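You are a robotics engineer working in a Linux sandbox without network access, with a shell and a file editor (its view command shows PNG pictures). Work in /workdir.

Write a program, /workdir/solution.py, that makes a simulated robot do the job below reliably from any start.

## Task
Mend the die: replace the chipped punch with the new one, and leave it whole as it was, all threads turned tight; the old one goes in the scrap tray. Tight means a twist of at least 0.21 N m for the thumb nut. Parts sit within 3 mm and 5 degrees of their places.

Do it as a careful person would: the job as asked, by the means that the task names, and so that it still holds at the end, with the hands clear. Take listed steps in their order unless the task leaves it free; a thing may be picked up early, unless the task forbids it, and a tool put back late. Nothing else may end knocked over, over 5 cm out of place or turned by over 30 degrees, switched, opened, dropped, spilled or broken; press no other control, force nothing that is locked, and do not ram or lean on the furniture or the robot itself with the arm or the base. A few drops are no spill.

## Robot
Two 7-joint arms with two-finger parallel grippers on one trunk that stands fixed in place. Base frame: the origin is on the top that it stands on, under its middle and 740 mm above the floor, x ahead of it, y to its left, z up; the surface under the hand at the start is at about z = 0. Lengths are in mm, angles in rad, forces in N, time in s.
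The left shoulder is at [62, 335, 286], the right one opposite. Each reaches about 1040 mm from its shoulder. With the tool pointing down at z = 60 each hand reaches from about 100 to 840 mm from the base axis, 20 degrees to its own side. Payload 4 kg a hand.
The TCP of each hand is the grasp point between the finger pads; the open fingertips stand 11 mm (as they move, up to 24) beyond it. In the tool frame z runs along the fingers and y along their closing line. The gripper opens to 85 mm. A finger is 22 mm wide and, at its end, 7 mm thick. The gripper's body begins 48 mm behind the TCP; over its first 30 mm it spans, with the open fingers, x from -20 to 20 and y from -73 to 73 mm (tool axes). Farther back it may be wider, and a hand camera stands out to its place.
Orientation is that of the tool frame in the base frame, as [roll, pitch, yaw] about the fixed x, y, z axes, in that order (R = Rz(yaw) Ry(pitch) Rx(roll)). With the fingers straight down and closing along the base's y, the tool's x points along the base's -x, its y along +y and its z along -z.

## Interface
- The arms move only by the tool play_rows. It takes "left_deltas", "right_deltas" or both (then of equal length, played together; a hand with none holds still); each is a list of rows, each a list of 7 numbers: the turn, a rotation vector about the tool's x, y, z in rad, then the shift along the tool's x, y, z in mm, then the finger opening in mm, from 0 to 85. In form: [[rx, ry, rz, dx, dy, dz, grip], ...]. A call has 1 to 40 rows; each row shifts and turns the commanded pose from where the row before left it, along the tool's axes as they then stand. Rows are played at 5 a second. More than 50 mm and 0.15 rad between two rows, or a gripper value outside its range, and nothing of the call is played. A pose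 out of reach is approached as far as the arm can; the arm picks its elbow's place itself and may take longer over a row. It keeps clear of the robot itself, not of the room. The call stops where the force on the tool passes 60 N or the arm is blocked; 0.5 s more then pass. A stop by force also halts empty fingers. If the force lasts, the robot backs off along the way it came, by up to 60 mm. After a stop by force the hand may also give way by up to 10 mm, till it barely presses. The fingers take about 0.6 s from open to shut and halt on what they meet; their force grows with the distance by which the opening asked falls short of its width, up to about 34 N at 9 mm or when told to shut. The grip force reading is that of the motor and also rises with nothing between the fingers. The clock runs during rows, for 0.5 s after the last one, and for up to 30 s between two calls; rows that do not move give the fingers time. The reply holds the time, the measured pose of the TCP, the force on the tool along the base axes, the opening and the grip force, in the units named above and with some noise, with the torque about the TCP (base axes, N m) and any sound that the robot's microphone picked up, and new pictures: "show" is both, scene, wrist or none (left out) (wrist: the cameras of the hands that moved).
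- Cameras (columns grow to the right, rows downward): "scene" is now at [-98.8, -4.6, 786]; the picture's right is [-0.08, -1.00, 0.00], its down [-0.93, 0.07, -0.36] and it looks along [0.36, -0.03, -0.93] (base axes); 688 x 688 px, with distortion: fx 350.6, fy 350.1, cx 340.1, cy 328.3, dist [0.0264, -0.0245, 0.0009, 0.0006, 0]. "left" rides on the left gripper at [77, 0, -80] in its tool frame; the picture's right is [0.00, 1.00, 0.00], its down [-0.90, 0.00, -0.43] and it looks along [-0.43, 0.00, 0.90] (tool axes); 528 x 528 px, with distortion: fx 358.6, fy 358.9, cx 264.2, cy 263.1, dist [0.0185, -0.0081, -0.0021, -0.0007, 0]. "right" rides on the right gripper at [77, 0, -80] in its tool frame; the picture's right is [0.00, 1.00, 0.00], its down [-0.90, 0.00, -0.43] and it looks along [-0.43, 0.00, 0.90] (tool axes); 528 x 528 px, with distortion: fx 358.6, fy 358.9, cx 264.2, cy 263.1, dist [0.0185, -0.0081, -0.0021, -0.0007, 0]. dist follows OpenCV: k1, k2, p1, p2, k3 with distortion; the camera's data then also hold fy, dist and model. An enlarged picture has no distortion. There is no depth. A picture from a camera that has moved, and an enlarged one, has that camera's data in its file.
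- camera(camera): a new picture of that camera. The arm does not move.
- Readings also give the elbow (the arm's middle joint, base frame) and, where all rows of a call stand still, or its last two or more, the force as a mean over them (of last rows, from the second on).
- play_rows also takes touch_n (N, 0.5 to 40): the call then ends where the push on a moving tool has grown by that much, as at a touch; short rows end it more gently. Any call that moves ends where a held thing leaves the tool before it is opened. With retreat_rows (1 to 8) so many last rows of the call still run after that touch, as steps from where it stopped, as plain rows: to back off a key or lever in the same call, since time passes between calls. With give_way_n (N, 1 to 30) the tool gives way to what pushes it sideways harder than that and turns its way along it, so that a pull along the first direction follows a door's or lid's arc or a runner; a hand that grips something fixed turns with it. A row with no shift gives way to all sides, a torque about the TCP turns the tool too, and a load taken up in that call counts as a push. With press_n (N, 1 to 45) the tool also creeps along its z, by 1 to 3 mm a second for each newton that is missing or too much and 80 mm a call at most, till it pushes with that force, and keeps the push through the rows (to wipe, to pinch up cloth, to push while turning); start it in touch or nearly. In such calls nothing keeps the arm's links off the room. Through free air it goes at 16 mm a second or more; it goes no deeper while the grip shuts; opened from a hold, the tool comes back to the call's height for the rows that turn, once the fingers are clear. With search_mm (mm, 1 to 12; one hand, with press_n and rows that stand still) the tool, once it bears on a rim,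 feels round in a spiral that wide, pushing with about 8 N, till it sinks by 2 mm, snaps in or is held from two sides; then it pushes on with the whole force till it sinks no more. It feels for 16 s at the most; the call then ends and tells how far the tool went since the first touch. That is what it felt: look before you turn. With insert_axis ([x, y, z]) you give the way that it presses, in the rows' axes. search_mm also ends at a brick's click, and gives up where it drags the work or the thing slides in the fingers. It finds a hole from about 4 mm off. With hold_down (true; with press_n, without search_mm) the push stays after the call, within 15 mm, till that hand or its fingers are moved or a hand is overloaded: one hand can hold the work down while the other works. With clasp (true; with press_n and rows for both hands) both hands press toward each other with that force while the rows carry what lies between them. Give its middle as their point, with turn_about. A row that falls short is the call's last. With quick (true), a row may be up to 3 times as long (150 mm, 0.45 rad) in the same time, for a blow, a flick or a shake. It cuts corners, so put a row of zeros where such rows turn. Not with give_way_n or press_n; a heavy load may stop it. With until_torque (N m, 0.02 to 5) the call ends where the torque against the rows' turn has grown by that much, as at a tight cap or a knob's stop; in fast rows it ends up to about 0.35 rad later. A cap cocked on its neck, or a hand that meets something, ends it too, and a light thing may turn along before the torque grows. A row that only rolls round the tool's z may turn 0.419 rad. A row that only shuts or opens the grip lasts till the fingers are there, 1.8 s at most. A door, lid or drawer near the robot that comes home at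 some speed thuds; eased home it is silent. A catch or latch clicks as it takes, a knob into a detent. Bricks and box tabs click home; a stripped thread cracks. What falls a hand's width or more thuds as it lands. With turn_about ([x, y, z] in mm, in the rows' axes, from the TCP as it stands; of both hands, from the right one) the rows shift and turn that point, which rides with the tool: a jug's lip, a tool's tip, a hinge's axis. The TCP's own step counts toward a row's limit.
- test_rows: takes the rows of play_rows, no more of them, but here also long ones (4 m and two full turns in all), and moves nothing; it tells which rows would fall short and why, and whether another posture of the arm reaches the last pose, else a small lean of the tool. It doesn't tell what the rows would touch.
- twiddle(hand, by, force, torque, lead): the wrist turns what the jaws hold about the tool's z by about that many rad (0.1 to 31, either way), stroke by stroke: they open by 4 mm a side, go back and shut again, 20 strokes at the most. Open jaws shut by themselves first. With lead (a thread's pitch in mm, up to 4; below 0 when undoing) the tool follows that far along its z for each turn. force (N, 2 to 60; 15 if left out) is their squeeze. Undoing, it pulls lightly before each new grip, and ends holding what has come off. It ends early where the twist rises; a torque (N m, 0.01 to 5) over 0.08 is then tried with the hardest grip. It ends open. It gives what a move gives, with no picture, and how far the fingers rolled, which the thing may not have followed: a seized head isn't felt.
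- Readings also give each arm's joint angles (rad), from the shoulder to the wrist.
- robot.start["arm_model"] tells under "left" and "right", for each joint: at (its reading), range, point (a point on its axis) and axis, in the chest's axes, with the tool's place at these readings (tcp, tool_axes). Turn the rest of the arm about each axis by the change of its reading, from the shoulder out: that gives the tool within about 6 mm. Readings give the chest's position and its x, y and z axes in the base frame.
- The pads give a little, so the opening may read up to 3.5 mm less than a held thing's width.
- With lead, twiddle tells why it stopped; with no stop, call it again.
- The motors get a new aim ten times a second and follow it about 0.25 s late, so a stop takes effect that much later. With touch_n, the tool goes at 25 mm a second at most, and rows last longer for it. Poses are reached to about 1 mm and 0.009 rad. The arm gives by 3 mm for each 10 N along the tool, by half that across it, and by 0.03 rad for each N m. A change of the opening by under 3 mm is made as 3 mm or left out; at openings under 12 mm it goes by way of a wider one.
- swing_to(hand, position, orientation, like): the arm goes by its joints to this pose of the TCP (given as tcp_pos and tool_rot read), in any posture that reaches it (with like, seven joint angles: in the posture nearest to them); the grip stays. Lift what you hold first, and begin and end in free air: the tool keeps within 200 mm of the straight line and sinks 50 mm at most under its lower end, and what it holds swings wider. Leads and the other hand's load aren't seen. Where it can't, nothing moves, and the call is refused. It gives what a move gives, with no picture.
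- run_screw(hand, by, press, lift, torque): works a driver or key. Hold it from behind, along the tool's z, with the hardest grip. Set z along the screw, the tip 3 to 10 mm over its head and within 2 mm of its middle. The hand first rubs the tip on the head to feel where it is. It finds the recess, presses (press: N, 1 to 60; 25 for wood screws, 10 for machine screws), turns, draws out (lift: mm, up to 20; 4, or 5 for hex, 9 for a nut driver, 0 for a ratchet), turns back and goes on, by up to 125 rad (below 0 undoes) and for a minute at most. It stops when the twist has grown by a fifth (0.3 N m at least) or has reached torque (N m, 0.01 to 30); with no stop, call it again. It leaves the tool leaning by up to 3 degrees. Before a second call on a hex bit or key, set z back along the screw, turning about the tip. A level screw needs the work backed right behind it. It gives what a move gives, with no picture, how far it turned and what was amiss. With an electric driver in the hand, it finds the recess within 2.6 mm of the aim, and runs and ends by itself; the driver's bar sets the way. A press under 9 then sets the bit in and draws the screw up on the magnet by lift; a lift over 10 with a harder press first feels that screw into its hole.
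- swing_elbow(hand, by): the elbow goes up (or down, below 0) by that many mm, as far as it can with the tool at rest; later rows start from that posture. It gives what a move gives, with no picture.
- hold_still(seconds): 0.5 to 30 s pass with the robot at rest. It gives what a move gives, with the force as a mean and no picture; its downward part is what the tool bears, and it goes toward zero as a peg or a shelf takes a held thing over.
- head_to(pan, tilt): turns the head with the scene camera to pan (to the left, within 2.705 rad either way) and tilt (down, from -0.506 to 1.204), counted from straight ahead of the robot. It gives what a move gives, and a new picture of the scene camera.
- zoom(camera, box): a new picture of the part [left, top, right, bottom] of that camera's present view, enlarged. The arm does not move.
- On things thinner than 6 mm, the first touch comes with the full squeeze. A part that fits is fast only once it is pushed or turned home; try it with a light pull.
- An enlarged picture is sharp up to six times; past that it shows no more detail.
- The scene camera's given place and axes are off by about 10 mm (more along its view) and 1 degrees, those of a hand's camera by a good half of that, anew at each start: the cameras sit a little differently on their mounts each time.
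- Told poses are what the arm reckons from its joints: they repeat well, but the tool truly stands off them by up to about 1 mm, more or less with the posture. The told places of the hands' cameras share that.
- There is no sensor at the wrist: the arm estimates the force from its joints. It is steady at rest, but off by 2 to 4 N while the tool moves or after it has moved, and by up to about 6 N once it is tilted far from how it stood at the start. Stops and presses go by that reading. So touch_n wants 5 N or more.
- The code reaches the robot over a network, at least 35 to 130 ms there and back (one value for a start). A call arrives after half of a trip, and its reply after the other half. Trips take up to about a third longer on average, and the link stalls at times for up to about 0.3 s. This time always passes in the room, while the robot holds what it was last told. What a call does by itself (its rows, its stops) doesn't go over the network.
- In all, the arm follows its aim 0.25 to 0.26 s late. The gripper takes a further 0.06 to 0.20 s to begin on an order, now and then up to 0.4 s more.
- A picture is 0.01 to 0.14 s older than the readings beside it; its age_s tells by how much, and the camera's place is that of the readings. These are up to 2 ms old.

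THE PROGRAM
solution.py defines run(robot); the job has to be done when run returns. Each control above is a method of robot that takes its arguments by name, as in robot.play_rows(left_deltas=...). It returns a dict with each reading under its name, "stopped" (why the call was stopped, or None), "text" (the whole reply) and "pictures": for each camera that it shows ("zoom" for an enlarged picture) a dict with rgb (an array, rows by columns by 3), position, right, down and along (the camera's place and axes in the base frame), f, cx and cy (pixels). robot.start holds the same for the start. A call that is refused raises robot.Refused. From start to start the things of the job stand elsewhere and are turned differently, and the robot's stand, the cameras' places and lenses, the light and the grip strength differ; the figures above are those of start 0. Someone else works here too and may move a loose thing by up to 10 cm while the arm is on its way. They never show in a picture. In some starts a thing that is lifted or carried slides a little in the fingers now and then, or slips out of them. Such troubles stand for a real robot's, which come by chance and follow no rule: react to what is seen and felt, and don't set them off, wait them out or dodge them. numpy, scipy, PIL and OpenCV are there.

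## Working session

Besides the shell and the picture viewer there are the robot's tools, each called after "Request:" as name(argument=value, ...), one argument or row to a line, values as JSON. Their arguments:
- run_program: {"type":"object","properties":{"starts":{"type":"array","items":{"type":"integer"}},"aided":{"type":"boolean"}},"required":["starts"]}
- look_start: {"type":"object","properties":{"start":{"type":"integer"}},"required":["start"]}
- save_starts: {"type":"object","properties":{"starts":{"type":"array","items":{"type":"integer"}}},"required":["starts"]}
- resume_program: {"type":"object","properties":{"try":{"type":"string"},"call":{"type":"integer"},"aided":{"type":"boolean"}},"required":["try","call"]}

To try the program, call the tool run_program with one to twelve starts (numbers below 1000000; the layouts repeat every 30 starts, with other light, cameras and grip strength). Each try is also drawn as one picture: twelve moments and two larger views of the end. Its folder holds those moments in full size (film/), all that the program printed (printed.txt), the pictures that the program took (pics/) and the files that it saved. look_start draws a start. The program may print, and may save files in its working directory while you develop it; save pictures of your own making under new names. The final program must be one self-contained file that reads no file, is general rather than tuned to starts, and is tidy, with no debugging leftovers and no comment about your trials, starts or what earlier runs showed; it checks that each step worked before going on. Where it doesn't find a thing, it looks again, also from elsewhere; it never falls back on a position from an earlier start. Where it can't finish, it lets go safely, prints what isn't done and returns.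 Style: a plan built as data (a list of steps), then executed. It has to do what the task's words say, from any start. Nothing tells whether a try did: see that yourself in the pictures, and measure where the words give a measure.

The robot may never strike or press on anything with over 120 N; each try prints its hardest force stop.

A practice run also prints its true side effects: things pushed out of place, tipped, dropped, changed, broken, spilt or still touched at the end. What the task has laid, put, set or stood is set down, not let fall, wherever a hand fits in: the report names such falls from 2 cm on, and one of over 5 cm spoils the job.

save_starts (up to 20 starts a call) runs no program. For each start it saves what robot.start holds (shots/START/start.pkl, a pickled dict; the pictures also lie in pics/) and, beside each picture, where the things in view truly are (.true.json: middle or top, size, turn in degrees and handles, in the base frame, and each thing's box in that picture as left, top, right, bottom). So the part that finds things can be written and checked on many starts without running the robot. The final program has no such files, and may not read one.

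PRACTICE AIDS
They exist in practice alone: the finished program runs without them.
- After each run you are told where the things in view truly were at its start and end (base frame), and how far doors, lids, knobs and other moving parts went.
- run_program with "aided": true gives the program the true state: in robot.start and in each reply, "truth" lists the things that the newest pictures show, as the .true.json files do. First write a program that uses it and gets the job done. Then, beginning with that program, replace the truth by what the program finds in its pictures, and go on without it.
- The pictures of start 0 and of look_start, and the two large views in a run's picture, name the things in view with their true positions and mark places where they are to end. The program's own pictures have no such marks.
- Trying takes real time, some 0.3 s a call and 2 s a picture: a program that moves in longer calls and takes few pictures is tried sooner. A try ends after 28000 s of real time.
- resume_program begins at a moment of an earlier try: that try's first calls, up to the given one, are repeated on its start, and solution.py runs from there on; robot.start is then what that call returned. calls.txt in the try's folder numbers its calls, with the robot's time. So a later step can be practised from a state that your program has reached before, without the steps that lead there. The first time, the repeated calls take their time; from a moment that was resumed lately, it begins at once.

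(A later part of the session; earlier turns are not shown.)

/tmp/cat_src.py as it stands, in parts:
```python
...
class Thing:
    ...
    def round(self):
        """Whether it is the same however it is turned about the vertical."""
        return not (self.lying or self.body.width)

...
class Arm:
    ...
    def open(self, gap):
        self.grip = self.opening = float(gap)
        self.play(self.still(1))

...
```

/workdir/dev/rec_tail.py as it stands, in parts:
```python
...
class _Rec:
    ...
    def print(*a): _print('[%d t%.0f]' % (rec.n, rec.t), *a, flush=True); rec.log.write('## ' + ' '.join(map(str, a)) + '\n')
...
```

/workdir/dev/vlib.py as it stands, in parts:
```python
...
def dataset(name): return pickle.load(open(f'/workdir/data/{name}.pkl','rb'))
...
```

```bash
cd /workdir; cat src/f_job.py
```

```text
# ------------------------------------------------------------------------------------ handling

PINCHES = (21, 28, 37, 54)      # the openings for catching a part that is hemmed in
OFFERS = grid(np.arange(-2.8, 2.8, 1.1), np.arange(-2.2, 2.3, 1.1), [0, -.02, .02])     # shifts in x and y, and turns
OFFERS = ranked(OFFERS, norm((OFFERS + (.9, 0, 0)) * (1, 1.1, 70), axis=-1))    # with which a part is tried on the die
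MIRRORING = 'other'     # the colour of a part close to the hand, which it mirrors
TIGHT = .35         # N m: the twist that a nut must be felt to hold, which is 0.21 and a margin for noise
LEAD = PITCH / (2 * np.pi)


class Job(Shop):
    """What the hands do."""

    def __init__(self, robot):
        super().__init__(robot)
        self.tries = Counter()      # how often each hand and lean has been tried in the present step

    def find(self, thing):
        """A search leads far and high, so it is made with empty hands."""
        if not thing.known:
            self.recover(put_down=True)
        super().find(thing)

    # Choosing a hold

    def rate_holds(self, arm, part, hand, tools, places):
        """The cost of each pose of the tool with the part in its place: there, over it, and for seeing it."""
        obstacles, places = self.obstacles(arm, part), np.broadcast_to(places, tools.shape)
        screens = [thing for thing in obstacles if thing is not self.bench.die]
        tops = placed(places, (part.body.top + 3) * UP[None])[:, 0]
        costs = np.where(arm.blind(raised(tools, 40), tops, screens), np.inf, arm.rate(tools, hand, obstacles))
        able = np.isfinite(costs)
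        if able.any():
            above, behind = (np.where(arm.blind(over, tops[able], screens), np.inf, arm.rate(over, hand, obstacles))
                             for over in self.hovers(tools[able], places[able][0, 2, 3]))
            costs[able] += np.minimum(above, behind + 40)
        return costs

    def placings(self, arm, part, hand, hold, targets):
        """The targets at which the arm can let go of the part held thus, best first; the least cost; the drop."""
        rolled = targets @ spun(np.pi)      # a part that lies is the same with its other side up
        slopes = [(each @ inv(hold))[:, 2, 2] for each in (targets, rolled)]
        targets = np.where((slopes[1] < slopes[0] - .1)[:, None, None], rolled, targets)[np.minimum(*slopes) < -.4]
        for drop, first in itertools.product((1, 6, 11), range(0, len(targets), 240)):
            some = targets[first:first + 240]
            costs = self.rate_holds(arm, part, hand, raised(some @ inv(hold), drop), some) + np.arange(len(some)) / 8
            if np.isfinite(costs).any():
                return ranked(some, costs), costs.min() + first / 8 + 20 * drop, drop
        return targets[:0], np.inf, 0

    def holds(self, part, targets):
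        """The ways (arm, lean, grasps) to take the part so that it can be brought to a target, best first."""
        options, best, hand = [], np.inf, hand_on(part.opening, part.girth)
        for lean, arm in itertools.product(LEANS, self.arms):
            cost = 300 * abs(lean) + 40 * (arm is not self.arms[0]) + 50 * self.tries[arm.name, lean]
            if cost < best:
                grasps = part.grasps(lean)
                costs = self.rate_holds(arm, part, hand, grasps, part.pose)
                for alike in [costs < np.inf] if part.round else np.diag(costs < np.inf):
                    if alike.any():
                        costs[alike] += self.placings(arm, part, hand, part.held_by(grasps[alike][0]), targets)[1]
                if np.isfinite(costs).any():
                    options.append((cost + costs.min(), arm, lean, ranked(grasps, costs)))
                    best = min(best, options[-1][0])
        return [option[1:] for option in sorted(options, key=lambda option: option[0])]

    def stopover(self, part, targets):
        """Poses on the bench to which one hold brings the part and from which another takes it on, if there are any."""
        start = part.pose
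        spots = self.bench.spots(part, spacing=10) if self.holds(part, part.turnings(start)) else []
        postures = sorted(part.postures, key=lambda posture: abs(posture[2, 2] - start[2, 2]))
        for spot, posture in itertools.product(spots[7 * self.tries.total()::5][:120], postures):
            part.pose = spot @ posture
            onward = self.holds(part, targets[::1 + len(targets) // 240])
            part.pose = start
            if onward and self.holds(part, part.turnings(spot @ posture)):
                return part.turnings(spot @ posture)
        return []

    def catches(self, part, targets):
        """The ways (arm, opening, tool's pose) to pinch a part that no proper hold gets at, best first."""
        options = []
        for arm, opening in itertools.product(self.arms, PINCHES):
            (tools, bites), hand, tried = part.pinches(opening), hand_closing(opening), self.tries[arm.name, opening]
            costs = self.rate_holds(arm, part, hand, tools, part.pose) + opening + 80 * tried
            costs += 20 * np.maximum(8 - bites, 0) + 400 * (1 + tools[:, 2, 2])
            for cost, tool in list(zip(np.sort(costs), ranked(tools, costs)))[3 * tried::3][:3 - tried]:
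                if len(self.placings(arm, part, hand, part.held_by(tool), targets)[0]):
                    options.append((cost, arm, opening, tool))
        return [option[1:] for option in sorted(options, key=lambda option: option[0])]

    # Taking up

    def hover(self, arm, part, grasps, opening=None):
        """Bring the open hand over the part, and measure it from there."""
        self.engage(arm)
        arm.open(opening or part.opening)
        self.get_over(arm, grasps, part.pose[2, 3])
        if part.carrier is self.bench.die:
            self.locate(arm, part.carrier)
        self.locate(arm, part)

    def straddle(self, arm, part, aim):
        """From over the part, lower the open fingers to the pose that aim gives for it as it is last seen."""
        lift = part.handle_height + 14
        arm.approach(raised(aim(), lift))
        self.locate(arm, part, MIRRORING)
        grasp = aim()
        arm.align(raised(grasp, lift))
        if arm.feel(grasp[2, 3] - arm.pose[2, 3], 8, pace=3):
            if arm.pose[2, 3] > grasp[2, 3] + 3:
                raise Mishap(f'the fingers met something at the {part.name}')
            arm.move(raised(arm.pose, 2))

    def draw(self, arm, part, force):
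        """Lift the gripped part clear, and tell whether it came; one that holds fast is left where it is."""
        start, carrier = arm.pose, part.carrier
        arm.load, part.local, part.carrier = part, part.held_by(start), arm
        if not (arm.lift(6, force, pace=1) and arm.lift(part.entry if carrier else 10, force + 6, pace=3)):
            if arm.grips():
                arm.move(start)
                part.hand_over(carrier)
                arm.load = None
                return False
        self.check_grip(arm)
        return True

    def take(self, part, targets):
        """Take the part up with a hold that suits one of the targets."""
        for arm, lean, grasps in self.holds(part, targets):
            self.tries[arm.name, lean] += 1
            try:
                self.hover(arm, part, grasps)
            except NoWay:
                continue
            self.straddle(arm, part, lambda: part.grasp_like(arm.pose, lean))
            arm.shut(part)
            if not self.draw(arm, part, 20):
                raise Mishap(f'the {part.name} is stuck')
            return
        raise NoWay(f'neither hand gets at the {part.name}')

    # Putting down

    @staticmethod
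    def check_grip(arm):
        if not arm.grips():
            raise Mishap(f'the {arm.load.name} has slipped out of the fingers')

    def check_hold(self, arm):
        """Measure how the part lies in the fingers, where it may have slid."""
        self.check_grip(arm)
        part, before = arm.load, arm.load.local
        view = self.view(arm.camera, part.centre, part.extent + 10)
        spans, leeway = [6, 0, 8, 0, .2, 0], [2, 1.5, 1.5, .01, .04, .01]
        if fit(view, [part], self.bench.besides(part), spans, leeway, arm.pose[:3, :3], MIRRORING) < .7 * MATCH:
            part.local = before

    def look_below(self, arm, carrier, target):
        """Check the place where the held part is to go; a plate is held aside for that."""
        part, over = arm.load, arm.pose
        if part.body.width:
            point = (carrier.pose @ target if carrier else target)[:3, 3]
            goals, costs = [], []
            for side in (-100, 100, -70, 70):
                offset = 0, side, over[2, 3] - point[2]
                lookouts, cost = self.lookouts(arm, point, offset, heading(over), self.bench.things)
                goals.append(lookouts)
                costs.append(cost - abs(side))
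            self.travel(arm, ranked(np.concatenate(goals), np.concatenate(costs)))
        if carrier:
            self.locate(arm, carrier)
        else:
            self.bench.refresh(self.view(arm.camera))
            if self.bench.room(part, target[None])[0] < 6:
                raise Mishap(f'there is no room for the {part.name} after all')
        if part.body.width:
            self.travel(arm, over[None])

    def lower(self, arm, carrier, target, drop):
        """Lower the held part until it rests at the target, which is given in the carrier's frame."""
        part, fitting = arm.load, carrier is self.bench.die
        entry = part.entry if fitting else 12 + drop
        drop = 9 if fitting and part.body.flanks else drop      # a punch that far in slides home by itself
        offers = OFFERS[(OFFERS[:, 2] == 0) | (not part.round)][:16] if fitting else np.zeros((2, 3))

        def goal(x=0, y=0, twist=0):
            shift = pose(pointing(heading(arm.pose)) @ (x, y, 0))
            return shift @ (carrier.pose @ target if carrier else target) @ spun(twist) @ inv(part.local)

        self.check_hold(arm)
        arm.approach(raised(goal(), entry))
        for offer in offers:
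            self.check_hold(arm)
            arm.align(raised(goal(*offer), entry))
            touched = arm.feel(goal()[2, 3] - 14 - arm.pose[2, 3], 6)
            if fitting and part.body.width and arm.pose[2, 3] > goal()[2, 3] + 2 and part.pose[2, 3] < SHOULDER - 3:
                touched = arm.feel(goal()[2, 3] - 8 - arm.pose[2, 3], 10)       # the plate only rubs on the posts
            self.check_grip(arm)
            if touched and arm.pose[2, 3] < goal()[2, 3] + drop + 2:
                return
            arm.move(raised(arm.pose, goal()[2, 3] + entry - arm.pose[2, 3]), pace=6)
        raise Mishap(f'the {part.name} does not go down')

    def put(self, arm, carrier, targets):
        """Put the held part down at one of the targets, and see that it is there."""
        part = arm.load
        self.check_hold(arm)
        targets, _, drop = self.placings(arm, part, hand_on(arm.opening, arm.girth), part.local, targets)
        if not len(targets):
            raise NoWay(f'the {part.name} cannot be put there as it is held')
        target = targets[self.get_over(arm, raised(targets @ inv(part.local), drop), targets[0, 2, 3])]
        target = inv(carrier.pose) @ target if carrier else target
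        self.look_below(arm, carrier, target)
        self.lower(arm, carrier, target, drop)
        arm.open(arm.opening)
        arm.load, part.carrier, part.local, part.doubt = None, carrier, target, 1
        arm.move(raised(arm.pose, 45), pace=10)
        try:
            self.locate(arm, part)
        except Mishap:
            if carrier is not self.bench.tray:
                raise
            self.locate(arm, carrier)       # it has rolled over between the tray's walls, red on red
            self.bench.enter(part, carrier.pose @ PUNCH_LYING, doubt=1)

    def shift(self, part, spots):
        """Move a part to one of these poses on the bench."""
        self.take(part, spots)
        self.put(part.carrier, None, spots)

    def pluck(self, part, spots):
        """Move a part that is hemmed in to one of these poses with whatever pinch there is; tell whether one is."""
        self.inspect(part)
        seen = part.centre
        for arm, opening, tool in self.catches(part, spots):
            self.tries[arm.name, opening] += 1
            try:
                self.hover(arm, part, tool[None], opening)
            except NoWay:
                continue
            self.straddle(arm, part, lambda: pose(part.centre - seen) @ tool)
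            arm.shut(part, anyhow=True)
            if not self.draw(arm, part, 12):
                raise Mishap(f'the {part.name} is stuck')
            self.put(arm, None, spots)
            return True
        return False

    def make_room(self, part):
        """Move the part to an open place or, if not even a pinch gets at it, the nearest part that can be moved."""
        loose = [thing for thing in self.bench.besides() if isinstance(thing, Part)
                 and (thing.carrier is None or thing is part and part.carrier is self.bench.tray)]
        distances = {thing: thing.distance(part.centre[None])[0] for thing in loose}
        for thing in sorted((thing for thing in loose if distances[thing] < 90), key=distances.get):
            spots = self.bench.spots(thing, spacing=8, wanted=100) @ thing.posture
            if self.holds(thing, spots):
                self.inspect(thing)
                self.shift(thing, spots)
                return
            if thing is part and self.pluck(part, spots):
                return
        raise NoWay(f'no hold brings the {part.name} there')

    def carry(self, part, carrier):
        """Take the part up, changing the hold by way of the bench if need be, and put it on the carrier."""
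        if not self.holds(part, self.targets(part, carrier)):
            spots = self.stopover(part, self.targets(part, carrier))
            if not len(spots):
                self.make_room(part)
                raise Mishap(f'room had to be made for the {part.name}')
            self.shift(part, spots)
        self.take(part, self.targets(part, carrier))
        self.put(part.carrier, carrier, self.targets(part, carrier))

    def bring(self, part, carrier):
        """See to it that the part is on the die, in the tray or, with no carrier, on the bench."""
        bench = self.bench
        for thing in (bench.die, carrier or bench.die, part):
            self.find(thing)
        if part.carrier in self.arms:
            self.put(part.carrier, carrier, self.targets(part, carrier))
        elif part.carrier is not carrier:
            if part.doubt > 2:
                self.inspect(part)
            if part in bench.nuts and not part.upright:
                self.carry(part, None)
            self.carry(part, carrier)

    def targets(self, part, carrier):
        """The poses in which the part may be put on this carrier."""
        if carrier is None:
            return self.bench.spots(part)
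        if carrier is self.bench.die:
            return part.turnings(carrier.pose @ part.seat)
        floors = carrier.pose @ pose(grid([0, -20, 20], [0], [TRAY_FLOOR]))
        return np.concatenate([*map(part.turnings, floors), floors[0] @ spun(HEADINGS) @ PUNCH_LYING])

    # Turning nuts

    def reach_nut(self, nut):
        """Set the fingers of the hand that has most room to turn on either side of the nut."""
        options = []
        for arm in self.arms:
            grasps = nut.grasps(0.)
            costs = arm.rate(grasps, hand_rising(nut), self.obstacles(arm, nut))
            free = np.isfinite(costs)
            room = sum(np.cumprod([np.roll(free, way * step) for step in range(12)], axis=0).sum(0) for way in (1, -1))
            if free.any():
                merit = room.max() - 3 * (arm is not self.arms[0]) - 6 * self.tries[arm.name, 0]
                options.append((merit, arm, ranked(grasps, costs - 20 * room)))
        for _, arm, grasps in sorted(options, key=lambda option: -option[0]):
            self.tries[arm.name, 0] += 1
            try:
                self.hover(arm, nut, grasps)
            except NoWay:
                continue
            self.straddle(arm, nut, lambda: nut.grasp_like(arm.pose))
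            return arm
        raise NoWay(f'neither hand gets at the {nut.name}')

    def strokes(self, nut, way):
        """Set the open hand at the nut for stroke after stroke.  Yields the arm, the nut's height and the stroke."""
        arm = self.reach_nut(nut)
        back, forth = (arm.free_roll(each, hand_rising(nut), self.around(arm, nut)) for each in (-way, way))
        back, stroke = min(back, 6), min(back + forth, 6)
        if stroke < 2.4 * TRIAL:
            raise Mishap(f'there is no room to turn the {nut.name}')
        start = heading(arm.pose) + way * back
        for _ in range(int(2 * THREAD / LEAD / stroke)):
            if arm.roll(-way * back):
                raise Mishap(f'the {arm.name} hand met something')
            self.locate(arm, nut, MIRRORING)
            arm.align(nut.grasp_like(arm.pose))
            yield arm, nut.local[2, 3] - NUT_HOME, stroke
            back = wrapped(way * (start - heading(arm.pose)) - 3) + 3

    def unscrew(self, nut):
        """Turn the nut up its stud until a light pull takes it off."""
        for arm, height, stroke in self.strokes(nut, -1):
            rise = min(stroke * LEAD, max(THREAD - height, 0))
            arm.shut(nut)
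            arm.roll(-stroke, rise)
            nut.pose = raised(nut.pose, rise)
            if height + rise > THREAD - 2.5 and self.draw(arm, nut, 8):
                return
            arm.open(nut.opening)
        raise Mishap(f'the {nut.name} does not come off')

    def screw_down(self, nut):
        """Turn the nut down its stud until it sits on the plate and has held a twist in two strokes."""
        held = []
        for arm, height, stroke in self.strokes(nut, 1):
            nearly_home = height - stroke * LEAD < 3
            angle = min(stroke - 2 * TRIAL * nearly_home, 2 * TRIAL if held else np.inf)
            sink = min(angle * LEAD, max(height, 0))
            arm.shut(nut)
            arm.roll(angle, -sink, pace=.1 if nearly_home else .2, until_torque=1.8 * TIGHT)
            nut.pose = raised(nut.pose, -sink)
            peak = max(arm.reading('ft_torque')[2], *arm.torques()) if nearly_home else 0
            arm.open(nut.opening)
            twist = peak - np.mean(arm.torques()) if nearly_home else 0
            if twist > TIGHT:
                held.append(twist)
            if len(held) >= 2 and height < 3.5:
                arm.move(raised(arm.pose, 45), pace=10)
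                self.locate(arm, nut)
                print(f'the {nut.name} holds a twist of {held[-1]:.2f} N m')
                return
        raise Mishap(f'the {nut.name} does not come tight')

    # Steps

    def take_off(self, part):
        self.find(self.bench.die)
        self.find(part)
        if part in self.bench.nuts and part.carrier is self.bench.die:
            self.unscrew(part)
        self.bring(part, None)

    def scrap(self, part):
        self.bring(part, self.bench.tray)

    def put_on(self, part):
        self.bring(part, self.bench.die)
        if part in self.bench.nuts:
            self.screw_down(part)

    def set_aside(self, arm):
        """Put what the hand holds on the bench, upright if that can be done."""
        part = arm.load
        for posture in part.postures:
            try:
                return self.put(arm, None, self.bench.spots(part) @ posture)
            except NoWay:
                continue
        raise NoWay(f'there is no place for the {part.name}')

    def recover(self, put_down):
        """After a mishap, free the hands and raise them; what is still held may be put on the bench."""
        for arm in self.arms:
            if arm.load and not arm.grips():
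                arm.load.lose()
                arm.load = None
            if not arm.load and arm.grip != arm.opening:
                arm.open(arm.opening)
            if arm.pose[2, 3] < SAFE + 25:
                with contextlib.suppress(NoWay):
                    arm.feel(SAFE + 30 - arm.pose[2, 3], 20, pace=5)
            if arm.load and put_down:
                self.set_aside(arm)

    def start_afresh(self, things):
        """Empty the hands, look at the bench anew and doubt what is known of these things."""
        self.recover(put_down=True)
        for thing in things:
            if thing.carrier is None:
                thing.lose()
        if self.head:
            self.survey()

    def perform(self, action, things):
        """Do one step, trying again after each mishap.  Tells whether it is done."""
        self.tries.clear()
        last = None
        for attempt in range(20):
            try:
                if attempt % 4 == 3:
                    self.start_afresh(things)
                elif attempt:
                    self.recover(put_down=isinstance(last, NoWay) and attempt % 2 == 0)
                action(self, *things)
                return True
            except Mishap as mishap:
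                print(f'  {mishap}')
                last = mishap
        return False

    def give_up(self):
        """Put down what is held and take the hands away, as far as that can be done."""
        for put_down in (True, True, False):
            try:
                self.recover(put_down)
                self.rest_both()
                return
            except Mishap as mishap:
                print(f'  {mishap}')


# ---------------------------------------------------------------------------------------- plan

PLAN = [
    ('look round', Job.look_round),
    ('take stock of the bench', Job.take_stock),
    ('find the scrap tray', Job.find, 'scrap tray'),
    ('find the new punch', Job.find, 'new punch'),
    ('unscrew the first nut', Job.take_off, 'first nut'),
    ('unscrew the second nut', Job.take_off, 'second nut'),
    ('lift off the shank plate', Job.take_off, 'shank plate'),
    ('lift off the backing plate', Job.take_off, 'backing plate'),
    ('put the chipped punch in the scrap tray', Job.scrap, 'chipped punch'),
    ('put in the new punch', Job.put_on, 'new punch'),
    ('put back the backing plate', Job.put_on, 'backing plate'),
    ('put back the shank plate', Job.put_on, 'shank plate'),
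    ('screw the first nut on tight', Job.put_on, 'first nut'),
    ('screw the second nut on tight', Job.put_on, 'second nut'),
    ('take the hands away', Job.rest_both),
]


def run(robot):
    job = Job(robot)
    for number, (text, action, *names) in enumerate(PLAN):
        print(text)
        if not job.perform(action, [job.bench[name] for name in names]):
            job.give_up()
            print('Not done: ' + '; '.join(step[0] for step in PLAN[number:]) + '.')
            return
    print('The die is mended.')
```

```bash
cd /workdir; cat src/e_shop.py; cat dev/drop_tail.py; cat dev/build.sh; cat dev/harvest.py; cat dev/pics.py; cat dev/t19.py
```

```text
# ------------------------------------------------------------------------------------- looking

SAFE = 145          # at this height a fingertip or a part's foot clears all but the leaflet


class Shop:
    """The robot at its bench: how it gets about, looks, and finds things."""

    def __init__(self, robot):
        self.link = Link(robot)
        self.arms = [Arm(self.link, name) for name in ('right', 'left')]    # the one at work comes first
        self.head = None
        self.bench = Bench([arm.chain.points[0] * (1, 1, 0) for arm in self.arms])

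    # Getting about

    def other(self, arm):
        return self.arms[self.arms[0] is arm]

    def obstacles(self, arm, *ignored):
        """What is in the arm's way even when the other one rests."""
        loads = [each.load for each in self.arms]
        return self.bench.besides(*ignored, *loads) + self.bench.walls + [self.other(arm).upper_arm]

    def around(self, arm, *ignored):
        """What is in the arm's way just now."""
        return self.obstacles(arm, *ignored) + self.other(arm).shape()

    def travel(self, arm, goals):
        arm.travel(goals, self.around(arm), goals)

    def hovers(self, ends, level):
        """The poses over these from which a hand comes down: safely high or, for want of room, a little behind."""
        above, behind = raised(ends, SAFE - level), raised(ends, min(SAFE - level, 60)) @ pose(-30 * UP)
        between = balls_at(np.array([.7 * ends + .3 * above, .35 * ends + .65 * above]), hand_balls(30))
        roofed = (self.bench.mast.distance(between[..., :3]) < between[..., 3]).any((0, 2))
        return np.where(roofed[:, None, None], behind, above), behind

    def get_over(self, arm, ends, level):
        """Bring the hand over one of these poses, at which a part's foot is at this level; tell which."""
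        above, behind = self.hovers(ends, level)
        try:
            return arm.travel(above, self.around(arm), ends)
        except NoWay:
            return arm.travel(behind, self.around(arm), ends)

    def rest(self, arm):
        """Take the arm up, and as far out to its own side as there is room."""
        if not arm.resting:
            outward, radii = grid(np.radians(np.arange(-70, 91, 10)), [260, 330]).T
            goals = arm.chain.aloft(outward * np.sign(arm.chain.shoulder[1]), radii[:, None])
            costs = arm.rate(goals, arm.carried(), self.around(arm)) - 30 * outward - radii / 20
            self.travel(arm, ranked(goals, costs))
            arm.resting = True

    def rest_both(self):
        for arm in self.arms:
            self.rest(arm)

    def engage(self, arm):
        """Make this arm the one at work."""
        self.arms.sort(key=lambda each: each is not arm)
        self.rest(self.arms[1])
        if not arm.camera.calibrated:
            self.calibrate(arm)

    # Looking

    def view(self, camera, point=None, radius=None):
        """What the camera sees: everything, or a ball round a point."""
        box = [0, 0, camera.size, camera.size] if point is None else camera.box(point, radius)
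        picture = self.link.call('zoom', camera=camera.name, box=box)['pictures']['zoom']
        return View(picture, camera, np.vstack([arm.balls() for arm in self.arms]))

    def lookouts(self, arm, point, offset=(-10, 0, 165), wanted=None, ignored=()):
        """Poses of the tool that have the point in sight and at this offset, with their costs."""
        headings, leans = grid(HEADINGS, np.radians([0, 20, -20, 40, -40])).T
        goals = pose(point, pointing(headings, leans)) @ pose(np.negative(offset))
        costs = arm.rate(goals, arm.carried(), self.obstacles(arm)) + 80 * np.abs(leans)
        if wanted is not None:
            costs += 60 * np.abs(wrapped(headings - wanted))
        return goals, np.where(arm.blind(goals, point, self.obstacles(arm, *ignored)), np.inf, costs)

    def look_at(self, point, ignored=()):
        """Bring the camera of one hand over the point, and tell which arm it is."""
        options = [(arm, *self.lookouts(arm, point, ignored=ignored)) for arm in self.arms]
        options.sort(key=lambda option: option[2].min() + 100 * (option[0] is not self.arms[0]))
        for arm, goals, costs in options:
            if np.isfinite(costs).any():
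                self.engage(arm)
                try:
                    self.travel(arm, ranked(goals, costs))
                    return arm
                except NoWay:
                    continue
        raise NoWay('neither hand can look there')

    def calibrate(self, arm):
        """Find how the hand's camera truly sits, from four views of the die."""
        bench, die, views = self.bench, self.bench.die, []
        outward = bearing(die.centre - arm.chain.shoulder) - np.pi / 2
        arm.open(85)
        for swing, *offset in ((-2.3, -10, 40, 170), (-.8, -10, -50, 110), (.8, -10, 50, 170), (2.3, -10, -40, 110)):
            self.travel(arm, ranked(*self.lookouts(arm, die.centre + 80 * UP, offset, outward + swing, bench.things)))
            views.append(self.view(arm.camera))
        if not any(bench.reconcile(views) for _ in range(2)):
            raise Mishap(f'the views from the {arm.name} hand do not agree')
        arm.camera.adopt(views[0], doubt=1)
        for view in views:
            bench.refresh(view)
        die.doubt = 1

    def overlook(self, view):
        """Take from a view of the head's camera the bench and the large things on it."""
        bench = self.bench
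        bench.trace(view)
        bench.spot_leaflet(view)
        for thing in (bench.die, bench.tray, bench.rack):
            if not thing.known or thing.doubt >= view.doubt:
                bench.spot(thing, view)
        bench.note_free(view)

    def survey(self):
        """Take the arms out of the picture and look over the whole bench."""
        self.rest_both()
        self.overlook(self.view(self.head))

    def look_round(self):
        """Get a first idea of the bench."""
        self.head = Camera('scene', self.link.call('head_to', pan=0, tilt=1.2)['pictures']['scene'], doubt=25)
        self.overlook(self.view(self.head))
        self.survey()

    def take_stock(self):
        """Measure the die from nearby, and set the head's picture of the bench right by it."""
        die = self.bench.die
        self.find(die)
        self.engage(min(self.arms, key=lambda arm: abs(norm((die.centre - arm.chain.shoulder)[:2]) - 440)))
        self.rest_both()
        view, measured = self.view(self.head, die.centre, die.extent + 30), die.pose
        if self.bench.confirm(die, view):
            view.pose = pose((measured - die.pose)[:3, 3]) @ view.pose
            self.head.adopt(view, doubt=10)
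            die.pose, die.doubt = measured, 1
        self.overlook(self.view(self.head))

    def locate(self, arm, thing, colour=None):
        """Measure a thing with the hand's camera.  One that has been moved calls for a new plan."""
        before, doubt = thing.pose, thing.doubt
        view = self.view(arm.camera, thing.centre, thing.extent + 12 + doubt)
        if not self.bench.confirm(thing, view, colour):
            if not self.bench.spot(thing, self.view(arm.camera)):
                thing.lose()
                raise Mishap(f'the {thing.name} is not where it was')
        elif not colour:
            self.bench.review(thing, view)
        if norm((thing.pose - before)[:3, 3]) > 12 + doubt or norm((thing.pose - before)[:3, 2]) > .5:
            raise Mishap(f'the {thing.name} has moved')

    def inspect(self, thing):
        """Go and measure a thing, and what stands near it."""
        arm = self.look_at(thing.centre + 15 * UP, self.bench.group(thing))
        self.locate(arm, thing)
        self.bench.refresh(self.view(arm.camera))

    def searches(self, thing):
        """Sets of views in which to look for a thing: from the head, then from the hands all over the bench."""
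        top, last = self.bench.top, thing.centre if thing.doubt else self.bench.die.centre
        if thing.doubt:
            yield from self.sweep([last])
        self.rest_both()
        yield [self.view(self.head, point, 260) for point in tiling(top, 300)]
        points = tiling(top, 200)
        distances = norm((points - last)[:, :2], axis=-1)
        yield from self.sweep(ranked(points, np.where(distances < 500, distances, np.inf)))

    def sweep(self, points):
        for point in points:
            try:
                arm = self.look_at(point * (1, 1, 0) + 40 * UP, self.bench.things)
            except NoWay:
                continue
            view = self.view(arm.camera)
            self.bench.refresh(view)
            yield [view]

    def verify(self, thing):
        """Whether a close look shows the thing where it is thought to be, or leads to it; if not, forget it."""
        for _ in range(3):
            try:
                self.inspect(thing)
                return True
            except Mishap:
                if not thing.known:
                    break
        thing.lose()
        return False

    def find(self, thing):
        """Make sure that it is known where the thing is."""
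        tried = []
        for views in self.searches(thing) if not thing.known else ():
            found = [(*each, view.doubt) for view in views for each in self.bench.candidates(thing, view)]
            for _, where, doubt in sorted(found, key=lambda each: -each[0]):
                if all(np.abs((where - other)[:3, 2:] * (30, 1)).max() > doubt + 5 for other in tried):
                    tried.append(where)
                    self.bench.enter(thing, where, doubt)
                    if self.verify(thing):
                        return
        if not thing.known:
            raise Mishap(f'the {thing.name} is nowhere to be seen')


def tiling(top, spacing):
    """Points that are spread evenly over the bench, about this far apart."""
    sides = np.array([top.body.length, top.body.width])
    shares = [(np.arange(count) + .5) / count - .5 for count in np.ceil(sides / spacing)]
    return placed(top.pose, grid(*shares, [0]) * (*sides, 0))


# ---- DEV DROP TEST
import sys as _s
_D = dict(job=None, part=None, left=None, n=0, last=False, rng=None)
_P, _MAX = .62, 8
_init, _lcall, _draw = Job.__init__, Link.call, Job.draw
def _jinit(self, robot):
    _init(self, robot); _D['job'] = self; _D['rng'] = np.random.default_rng(int(robot.start['pictures']['scene']['rgb'].sum()))
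def _jdraw(self, arm, part, force):
    ok = _draw(self, arm, part, force); r = _D['rng']
    again = _D['part'] is part and _D['last']
    go = ok and _D['n'] < _MAX and r.random() < (.1 if again else _P * (.5 if part.body.width else 1))
    if ok: _D['last'] = go or again; _D['part'] = part; _D['left'] = r.uniform(.1, 4.5) if go else None
    return ok
def _call(self, control, **k):
    job = _D['job']; arm = job and next((a for a in job.arms if a.load and a.grip == 0), None)
    f = _s._getframe(1); names = []
    while f: names.append(f.f_code.co_name); f = f.f_back
    if not (arm and _D['left'] is not None and 'travel' in names and control in ('play_rows', 'swing_to') and (k.get('hand') == arm.name or arm.name + '_deltas' in k)):
        if arm and 'lower' in names: _D['left'] = None
        return _lcall(self, control, **k)
    if control == 'play_rows': rows = k[arm.name + '_deltas']
    else: rows = arm.rows(line(arm.pose, pose(k['position'], arm.pose[:3, :3]), 25))
    n = int(_D['left'] / .2)
    if n >= len(rows) or norm(np.array(rows)[:, 3:6].sum(0)) > 260:
        _D['left'] = max(_D['left'] - .2 * len(rows) - .5, 0)
        return _lcall(self, control, **k)
    gap = float(arm.reading('finger_gap')) + 9
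    rows = rows[:n] + [r[:6] + [gap] for r in (rows[n:] + arm.still(3))[:3]] + arm.still(2)
    _lcall(self, 'play_rows', **{arm.name + '_deltas': rows})
    reply = dict(_lcall(self, 'hold_still', seconds=1)); _D['left'] = None; _D['n'] += 1
    reply['stopped'] = 'DROP %s at %s' % (arm.load.name, arm.pose[:3, 3].round()); reply['text'] = ''
    return reply
def _perform(self, action, things):
    self.tries.clear(); last, lost = None, 0
    for attempt in range(11):
        try:
            if attempt % 4 == 3: self.start_afresh(things)
            elif attempt: self.recover(put_down=isinstance(last, NoWay) and attempt % 2 == 0)
            action(self, *things)
            return True
        except Mishap as mishap:
            print('  ' + re.sub('^the .* arm was stopped: ', '', str(mishap))[:60]); last = mishap; lost += 'nowhere' in str(mishap)
            if lost >= 1: break
    return False
Job.__init__, Link.call, Job.draw, Job.perform = _jinit, _call, _jdraw, _perform
Job.screw_down = lambda self, nut: None
def run(robot):
    job = Job(robot)
    for text, action, *names in PLAN:
        if not job.perform(action, [job.bench[name] for name in names]):
            print('NOT DONE', text); job.give_up(); return
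    print('done')
#!/bin/sh
cd /workdir
if [ "$1" = final ]; then cat src/[a-z]_*.py > solution.py; else cat src/[a-z]_*.py dev/rec_tail.py > solution.py; fi
python3 -m py_compile solution.py && wc -l solution.py
"""harvest the views of a run with the beliefs before and after each: data/<run>.pkl"""
exec(open('/workdir/dev/replay.py').read())
def snap(b):
    return dict(things={t.name:dict(pose=t.pose.copy(),known=t.known,doubt=t.doubt,carrier=None if t.carrier is None else t.carrier.name) for t in b.things},
        top=None if b.top is None else(b.top.body.length,b.top.body.width,b.top.pose),walls=[w.pose for w in b.walls],columns=[f.pose[:3,3] for f in b.fixtures[2:4]])
for d in sys.argv[1:]:
    m,rb=load(d); m.print=lambda *a:None; out=[]
    def v(r,shop,cam,*a):
        fn=[]; f=sys._getframe(2); who=f.f_locals.get('thing',f.f_locals.get('part',f.f_locals.get('die')))
        while f and f.f_code.co_name!='perform': fn.append(f.f_code.co_name); f=f.f_back
        p=rb.R[rb.n][2]['pictures']['zoom']
        out.append(dict(n=rb.n,who=who and who.name,cam=cam.name,pic=p,corr=cam.correction.copy(),doubt=cam.doubt,balls=np.vstack([x.balls() for x in shop.arms]),fn='<'.join(fn),before=snap(shop.bench),truth=rb.truth,tool=cam.arm.pose if cam.arm else None))
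    wrap(m.Shop,'view',v)
    c=m.Link.call
    def call(s,*a,**k):
        if out and 'after' not in out[-1]: out[-1]['after']=snap(rb.job.bench)
        return c(s,*a,**k)
    m.Link.call=call
    play(m,rb); out[-1].setdefault('after',snap(rb.job.bench))
    pickle.dump(out,open('/workdir/data/'+os.path.basename(d)+'.pkl','wb')); print(d,len(out))
"""pics.py RUN:n,n,n ... -> m.png"""
exec(open('/workdir/dev/replay.py').read())
ims=[]
for a in sys.argv[1:]:
    d,ns=a.split(':'); R=records('/workdir/runs/'+d)
    for n in map(int,ns.split(',')):
        im=cv2.resize(cv2.imread(R[n][2]['pictures']['zoom']['file']),(300,300),interpolation=cv2.INTER_AREA); ims.append(cv2.putText(im,'%s %d'%(d[-3:],n),(4,16),0,.6,(255,255,255),1))
while len(ims)%5: ims.append(0*ims[0])
cv2.imwrite('/workdir/m.png',np.vstack([np.hstack(ims[i:i+5]) for i in range(0,len(ims),5)]))
"""t19.py RUN:n:part ... : every guess of candidates()"""
exec(open('/workdir/dev/vlib.py').read())
ims=[]
for a in sys.argv[1:]:
    run,n,nm=a.split(':'); e=next(e for e in dataset(run) if e['n']==int(n))
    b=bench_of(e['before']); t=b[nm]; v=view_of(e); t.lose(); o=b.besides(t); print(a,e['fn'][:40])
    for k,post in enumerate(t.postures):
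        for g in sightings(v,[t],o,post,b.top):
            t.pose=g; s=b.match(t,v,6+t.breadth/20)
            if s>.3:
                print('  posture',k,t.pose[:3,3],t.pose[:3,2],'match %.2f expo %.2f solit %.2f clash %s'%(s,exposure(v,t,o),b.solitude(t,v),b.clashes(t,o)))
                im=draw(v,[t],o,mask=False); c=t.centre; px=v.project(c[None])[0]; r=int(50/v.pixel_size(c)); ims.append(cv2.putText(cv2.resize(cv2.getRectSubPix(im,(2*r,2*r),tuple(map(float,px))),(250,250)),'%s %d %.2f'%(n,k,s),(4,16),0,.6,(255,255,255),1))
sheet(ims,6)
```

```bash
cd /workdir; dev/build.sh final; cat dev/replay.py; cat dev/vlib.py; ls runs/028_start260; for s in 260 262 266; do echo == $s; cat runs/028_start$s/printed.txt | cut -c1-100; done
```

```text
2041 solution.py
"""usage: exec(open('dev/replay.py').read()); G,rb=load('runs/012_start1'); patch G; rb.play(until)"""
import sys,pickle,glob,os,re,time,numpy as np,cv2,copy
np.set_printoptions(precision=2,suppress=True,linewidth=200)
class Refused(Exception): pass
class End(BaseException): pass
def records(d):
    R=[]; f=open(d+'/rec.pkl','rb')
    while True:
        try: R.append(pickle.load(f))
        except EOFError: break
    files=sorted(glob.glob(d+'/pics/*.png'),key=lambda p:(int(os.path.basename(p).split('_')[0]),p)); i=0
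    for name,k,r in R:
        if isinstance(r,dict):
            for c in sorted(r['pictures']):
                assert files[i].endswith(c+'.png'),(files[i],c); r['pictures'][c]['file']=files[i]; i+=1
    return R
def loaded(r):
    r=dict(r); P={}
    for c,p in r['pictures'].items():
        rgb=np.ascontiguousarray(cv2.imread(p['file'])[...,::-1]); assert int(rgb.sum())==p['rgb'][1]; P[c]={**p,'rgb':rgb}
    r['pictures']=P; return r
class Replay:
    Refused=Refused
    def __init__(s,d,until=10**9):
        s.R=records(d); s.n=0; s.start=loaded(s.R[0][2]); s.until=until; s.truth={}; s.diverged=None
    def __getattr__(s,name):
        def call(**k):
            if s.n>=s.until or s.n+1>=len(s.R): raise End()
            nm,kk,r=s.R[s.n+1]
            if nm!=name: print('DIVERGED at',s.n+1,nm,name); raise End()
            s.n+=1
            if isinstance(r,str): raise Refused(r)
            s.truth=r.get('truth',s.truth); return loaded(r)
        return call
def load(d,until=10**9,current=False):
    src=''.join(open(f).read() for f in sorted(glob.glob('/workdir/src/[a-z]_*.py'))) if current else open(d+'/solution.py').read().split('# ---- DEV RECORDER')[0]
    import types; m=types.ModuleType('sol'); sys.modules['sol']=m; open('/tmp/replay_src.py','w').write(src); exec(compile(src,'/tmp/replay_src.py','exec'),m.__dict__)
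    rb=Replay(d,until); m.print=lambda *a:print('[%d]'%rb.n,*a)
    v=open('/workdir/dev/vlib.py').read(); exec('import pickle,json\n'+v[v.index('def undist'):],m.__dict__)
    J=m.Job.__init__
    def init(s,r): J(s,r); rb.__dict__['job']=s
    m.Job.__init__=init
    return m,rb
def play(m,rb):
    try: m.run(rb)
    except End: pass
def wrap(obj,name,after):
    f=getattr(obj,name)
    def g(*a,**k):
        r=f(*a,**k); after(r,*a,**k); return r
    setattr(obj,name,g)
import os,sys,pickle,time,json,glob,linecache,numpy as np,cv2
src=''.join(open(f).read() for f in sorted(glob.glob('/workdir/src/[a-z]_*.py')))
open('/tmp/cat_src.py','w').write(src)
exec(compile(src,'/tmp/cat_src.py','exec'))
np.set_printoptions(precision=2,suppress=True,linewidth=200)
def undist(p):
    if 'dist' not in p: return p
    K=np.array([[p['f'],0,p['cx']],[0,p['fy'],p['cy']],[0,0,1]]); K2=K.copy(); K2[1,1]=p['f']
    q={k:v for k,v in p.items() if k not in('dist','fy')}; q['rgb']=cv2.undistort(p['rgb'],K,np.array(p['dist']),None,K2); return q
def start_of(s): return pickle.load(open(f'/workdir/shots/{s%30}/start.pkl','rb'))
def truth_of(s):
    T={}
    for c in('scene','left','right'):
        for t in json.load(open(f'/workdir/shots/{s%30}/pics/000_{c}.true.json'))['things']: T.setdefault(t['name'],t)
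    return T
def draw(v,things,others=(),k=1,mask=True):
    im=np.ascontiguousarray(cv2.resize(v.rgb,None,fx=k,fy=k,interpolation=cv2.INTER_CUBIC).clip(0,255).astype(np.uint8))
    if mask:
        c=cv2.resize(v.clear.astype(np.uint8),None,fx=k,fy=k,interpolation=cv2.INTER_NEAREST)
        im[cv2.morphologyEx(c,cv2.MORPH_GRADIENT,np.ones((2,2)))>0]=(0,255,255)
    things=list(things)
    if things:
      m=Marks.of(things,v.eye).seen_in(v,things+list(others))
      if len(m):
        miss,cl=m.offsets(v,1.5); sl=max(.6,v.pixel_size(m.points.mean(0)))
        for p,e,c in zip(v.project(m.points),miss,cl):
            cv2.circle(im,tuple(np.int32(((p+.5)*k-.5)*16)),16,(255,0,255) if abs(e)<sl and c>.2 else (255,255,255),-1,cv2.LINE_AA,4)
    return im
def sheet(ims,cols,f='/workdir/m.png'):
    while len(ims)%cols: ims=ims+[0*ims[0]]
    cv2.imwrite(f,np.vstack([np.hstack(ims[i:i+cols]) for i in range(0,len(ims),cols)])[...,::-1])
def flat(x,y,yaw=0,z=0): return pose((x,y,z),turn(yaw*UP))
def show(T): return '%7.2f %7.2f %6.2f yaw %7.2f tilt %.2f'%(*T[:3,3],np.degrees(heading(T)-np.pi/2),np.degrees(np.arccos(min(1,T[2,2]))))
def dataset(name): return pickle.load(open(f'/workdir/data/{name}.pkl','rb'))
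class _Cam: pass
def view_of(e,corr=None):
    c=_Cam(); c.told=camera_pose; c.doubt=e['doubt']; c.correction=e['corr'] if corr is None else corr
    return View({**e['pic'],'rgb':np.ascontiguousarray(cv2.imread('/workdir/'+e['pic']['file'])[...,::-1])},c,e['balls'])
def bench_of(S):
    b=Bench(S['columns'])
    for t in b.things:
        s=S['things'][t.name]; t.carrier=None; t.local=s['pose'].copy(); t.found=s['known']; t.doubt=s['doubt']
    for t in b.things:
        c=S['things'][t.name]['carrier']
        if c in('left','right'):
            h=_Cam(); h.known=True; h.pose=np.eye(4); h.name=c; t.hand_over(h)
        elif c: t.hand_over(b[c]); t.found=True
    if S['top']: b.top=Thing('mat',(Solid(*S['top'][:2],-400,400),),S['top'][2])
    return b
calls.txt
film
film.png
log.txt
pics
printed.txt
rec.pkl
solution.py
== 260
[230 t449]   the left hand met something
[356 t645]   DROP chipped punch at [ 317. -257.  187.]
[371 t664]   the chipped punch has moved
[377 t676]   the chipped punch has moved
[397 t702]   no hold brings the chipped punch there
[401 t708]   no hold brings the chipped punch there
[405 t716]   no hold brings the chipped punch there
[409 t724]   no hold brings the chipped punch there
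[428 t753]   no hold brings the chipped punch there
[432 t760]   no hold brings the chipped punch there
[436 t768]   no hold brings the chipped punch there
[440 t776]   no hold brings the chipped punch there
[440 t776] NOT DONE put the chipped punch in the scrap tray
== 262
[257 t393]   DROP first nut at [ 181. -232.  167.]
[360 t603]   DROP second nut at [ 248. -196.  163.]
[427 t699]   DROP backing plate at [ 157. -142.  300.]
[499 t808]   DROP chipped punch at [ 334. -374.  194.]
[532 t857]   the fingers did not close on the chipped punch
[540 t875]   the chipped punch has moved
[559 t902]   the chipped punch is not where it was
[573 t925]   the chipped punch has moved
[584 t945]   the fingers did not close on the chipped punch
[592 t963]   the chipped punch has moved
[663 t1059]   the chipped punch is not where it was
[716 t1136]   the chipped punch has moved
[728 t1157]   the fingers did not close on the chipped punch
[739 t1183]   the chipped punch is not where it was
[739 t1183] NOT DONE put the chipped punch in the scrap tray
== 266
[203 t331]   DROP first nut at [ 185. -187.  168.]
[359 t582]   DROP second nut at [ 260. -180.  171.]
[459 t731]   DROP chipped punch at [ 99. -90. 316.]
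[501 t807]   the chipped punch is not where it was
[538 t873]   the chipped punch has moved
[581 t952]   the chipped punch is not where it was
[632 t1036]   the chipped punch is not where it was
[665 t1097]   the chipped punch has moved
[671 t1111]   the chipped punch is not where it was
[698 t1159]   the chipped punch has moved
[704 t1173]   the chipped punch is not where it was
[757 t1258]   DROP new punch at [194. -96. 386.]
[771 t1274]   the new punch is not where it was
[784 t1292]   the new punch is not where it was
[951 t1578]   the shank plate has moved
[992 t1636]   the first nut has moved
[996 t1638]   the first nut has moved
[1006 t1660]   the first nut has moved
[1043 t1718]   the first nut has moved
[1048 t1722]   the first nut is not where it was
[1226 t2048]   the first nut is nowhere to be seen
[1226 t2048] NOT DONE screw the first nut on tight
```

```bash
cd /workdir; export OMP_NUM_THREADS=1 OPENBLAS_NUM_THREADS=1; sed -i "s#/tmp/replay_src.py#/tmp/replay_src.py#" dev/replay.py; (time python3 dev/harvest.py runs/028_start260 runs/028_start266 runs/028_start263 runs/028_start267 > /tmp/h1.txt 2>&1) 2>/tmp/h1.time & (python3 dev/harvest.py runs/028_start262 runs/028_start264 runs/028_start265 runs/028_start274 runs/028_start270 runs/028_start261 > /tmp/h2.txt 2>&1) & sleep 240; cat /tmp/h1.txt /tmp/h2.txt
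```

```text
(no output)
```

```bash
cd /workdir; grep -n zoom runs/028_start260/log.txt | awk -F: '$1>356' | head -30 | cut -c1-150; cat /tmp/h1.txt /tmp/h2.txt; ls -la data/028*
```

```text
362:360 t647.8 R1676 zoom [_call<view<sweep<searches] right [0, 0, 528, 528]  
366:364 t652.8 R1682 zoom [_call<view<locate<inspect] right [186, 151, 332, 297]  
367:365 t652.8 R1685 zoom [_call<view<inspect<verify] right [0, 0, 528, 528]  
372:370 t664.2 R1693 zoom [_call<view<locate<hover] right [180, 140, 336, 296]  
373:371 t664.2 R1694 zoom [_call<view<locate<hover] right [0, 0, 528, 528]  
379:376 t675.7 R1705 zoom [_call<view<locate<hover] right [181, 140, 337, 296]  
380:377 t675.7 R1706 zoom [_call<view<locate<hover] right [0, 0, 528, 528]  
387:383 t686.0 R1716 zoom [_call<view<survey<start_afresh] scene [0, 0, 688, 688]  
392:388 t693.9 R1723 zoom [_call<view<sweep<searches] right [0, 0, 528, 528]  
396:392 t698.1 R1729 zoom [_call<view<locate<inspect] right [185, 151, 331, 297]  
397:393 t698.1 R1732 zoom [_call<view<inspect<verify] right [0, 0, 528, 528]  
400:396 t701.5 R1735 zoom [_call<view<locate<inspect] right [187, 151, 333, 297]  
401:397 t701.5 R1738 zoom [_call<view<inspect<pluck] right [0, 0, 528, 528]  
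405:400 t708.4 R1746 zoom [_call<view<locate<inspect] right [186, 151, 332, 297]  
406:401 t708.4 R1749 zoom [_call<view<inspect<pluck] right [0, 0, 528, 528]  
410:404 t716.2 R1760 zoom [_call<view<locate<inspect] right [186, 151, 332, 297]  
411:405 t716.2 R1763 zoom [_call<view<inspect<pluck] right [0, 0, 528, 528]  
415:408 t723.7 R1773 zoom [_call<view<locate<inspect] right [187, 151, 333, 297]  
416:409 t723.7 R1776 zoom [_call<view<inspect<pluck] right [0, 0, 528, 528]  
422:414 t737.0 R1790 zoom [_call<view<survey<start_afresh] scene [0, 0, 688, 688]  
427:419 t745.3 R1797 zoom [_call<view<sweep<searches] right [0, 0, 528, 528]  
431:423 t749.6 R1803 zoom [_call<view<locate<inspect] right [186, 151, 332, 297]  
432:424 t749.6 R1805 zoom [_call<view<inspect<verify] right [0, 0, 528, 528]  
435:427 t753.0 R1809 zoom [_call<view<locate<inspect] right [186, 151, 332, 297]  
436:428 t753.0 R1812 zoom [_call<view<inspect<pluck] right [0, 0, 528, 528]  
440:431 t760.3 R1821 zoom [_call<view<locate<inspect] right [186, 151, 332, 297]  
441:432 t760.3 R1824 zoom [_call<view<inspect<pluck] right [0, 0, 528, 528]  
445:435 t767.9 R1834 zoom [_call<view<locate<inspect] right [186, 151, 332, 297]  
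446:436 t767.9 R1837 zoom [_call<view<inspect<pluck] right [0, 0, 528, 528]  
450:439 t775.5 R1846 zoom [_call<view<locate<inspect] right [186, 151, 332, 297]  
-rw-r--r-- 1 agent agent 1154876 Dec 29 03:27 data/028_start260.pkl
-rw-r--r-- 1 agent agent 2243851 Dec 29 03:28 data/028_start262.pkl
```

```bash
cd /workdir; export OMP_NUM_THREADS=1 OPENBLAS_NUM_THREADS=1; cat > dev/hist2.py <<'E'
"""hist2.py RUN part from to : belief vs truth for each view"""
exec(open('/workdir/dev/vlib.py').read())
run,nm,a,b=sys.argv[1:5]; ims=[]
for e in dataset(run):
    if int(a)<=e['n']<=int(b) and (e['who']==nm):
        s=e['after']['things'][nm]
        print(e['n'],e['cam'][0],e['fn'][:28].ljust(28),'K' if s['known'] else '-',s['pose'][:3,3].round(1),s['pose'][:3,2],s['carrier'])
T=e['truth']
print(type(T), [ (t['name'],t.get('middle'),t.get('size')) for t in (T if isinstance(T,list) else sum([v if isinstance(v,list) else v.get('things',[]) for v in T.values()],[]))][:12])
E
python3 dev/hist2.py 028_start260 'chipped punch' 356 440; python3 dev/pics.py 028_start260:360,364,370,371,376,377,392,396,400,423
```

```text
364 r locate<inspect<verify<find<f K [ 380.8 -204.3   -0. ] [-0. -0.  1.] None
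365 r inspect<verify<find<find<bri K [ 381.1 -204.4   -0. ] [-0. -0.  1.] None
370 r locate<hover<take<carry<brin K [ 381.1 -204.4   -0. ] [-0. -0.  1.] None
371 r locate<hover<take<carry<brin K [ 364.3 -214.9    0. ] [ 0. -0.  1.] None
376 r locate<hover<take<carry<brin K [ 364.3 -214.9    0. ] [ 0. -0.  1.] None
377 r locate<hover<take<carry<brin - [ 378.7 -205.7   -0. ] [ 0. -0.  1.] None
392 r locate<inspect<verify<find<f K [ 381.4 -203.6   -0. ] [-0. -0.  1.] None
393 r inspect<verify<find<find<bri K [ 381.3 -203.7   -0. ] [-0. -0.  1.] None
396 r locate<inspect<pluck<make_ro K [ 381.2 -203.6   -0. ] [-0. -0.  1.] None
397 r inspect<pluck<make_room<carr K [ 381.3 -203.6   -0. ] [ 0. -0.  1.] None
400 r locate<inspect<pluck<make_ro K [ 381.5 -203.6   -0. ] [ 0. -0.  1.] None
401 r inspect<pluck<make_room<carr K [ 381.5 -203.6   -0. ] [ 0. -0.  1.] None
404 r locate<inspect<pluck<make_ro K [ 381.5 -203.6   -0. ] [ 0. -0.  1.] None
405 r inspect<pluck<make_room<carr K [ 381.6 -203.8   -0. ] [ 0. -0.  1.] None
408 r locate<inspect<pluck<make_ro K [ 381.2 -203.6   -0. ] [ 0. -0.  1.] None
409 r inspect<pluck<make_room<carr - [ 381.7 -203.6   -0. ] [ 0. -0.  1.] None
423 r locate<inspect<verify<find<f K [ 381.4 -203.5    0. ] [ 0. -0.  1.] None
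424 r inspect<verify<find<find<bri K [ 381.4 -203.6   -0. ] [ 0. -0.  1.] None
427 r locate<inspect<pluck<make_ro K [ 381.3 -203.7   -0. ] [ 0. -0.  1.] None
428 r inspect<pluck<make_room<carr K [ 381.5 -203.8   -0. ] [ 0. -0.  1.] None
431 r locate<inspect<pluck<make_ro K [ 381.3 -203.7   -0. ] [ 0. -0.  1.] None
432 r inspect<pluck<make_room<carr K [ 381.4 -203.8   -0. ] [-0. -0.  1.] None
435 r locate<inspect<pluck<make_ro K [ 381.3 -203.7   -0. ] [-0. -0.  1.] None
436 r inspect<pluck<make_room<carr K [ 381.3 -203.8   -0. ] [-0. -0.  1.] None
439 r locate<inspect<pluck<make_ro K [ 381.3 -203.6   -0. ] [-0. -0.  1.] None
440 r inspect<pluck<make_room<carr K [ 381.4 -203.7   -0. ] [-0. -0.  1.] None
<class 'list'> [('die base', None, [160.0, 96.0, 114.0]), ('die spring', None, [21.0, 20.0, 40.0]), ('punch plate', None, [136.0, 44.0, 10.0]), ('punch', None, [14.0, 14.0, 44.0]), ('backing plate', None, [136.0, 44.0, 18.0]), ('shank plate', None, [136.0, 44.0, 36.0]), ('thumb nut', None, [30.0, 30.0, 15.0]), ('thumb nut', None, [30.0, 30.0, 15.0]), ('chipped punch', None, [14.0, 14.0, 44.0]), ('scrap tray', None, [120.0, 90.0]), ('leaflet', None, [420.0, 193.0, 265.0]), ('scrap tray', None, [130.0, 100.0, 26.0])]
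```

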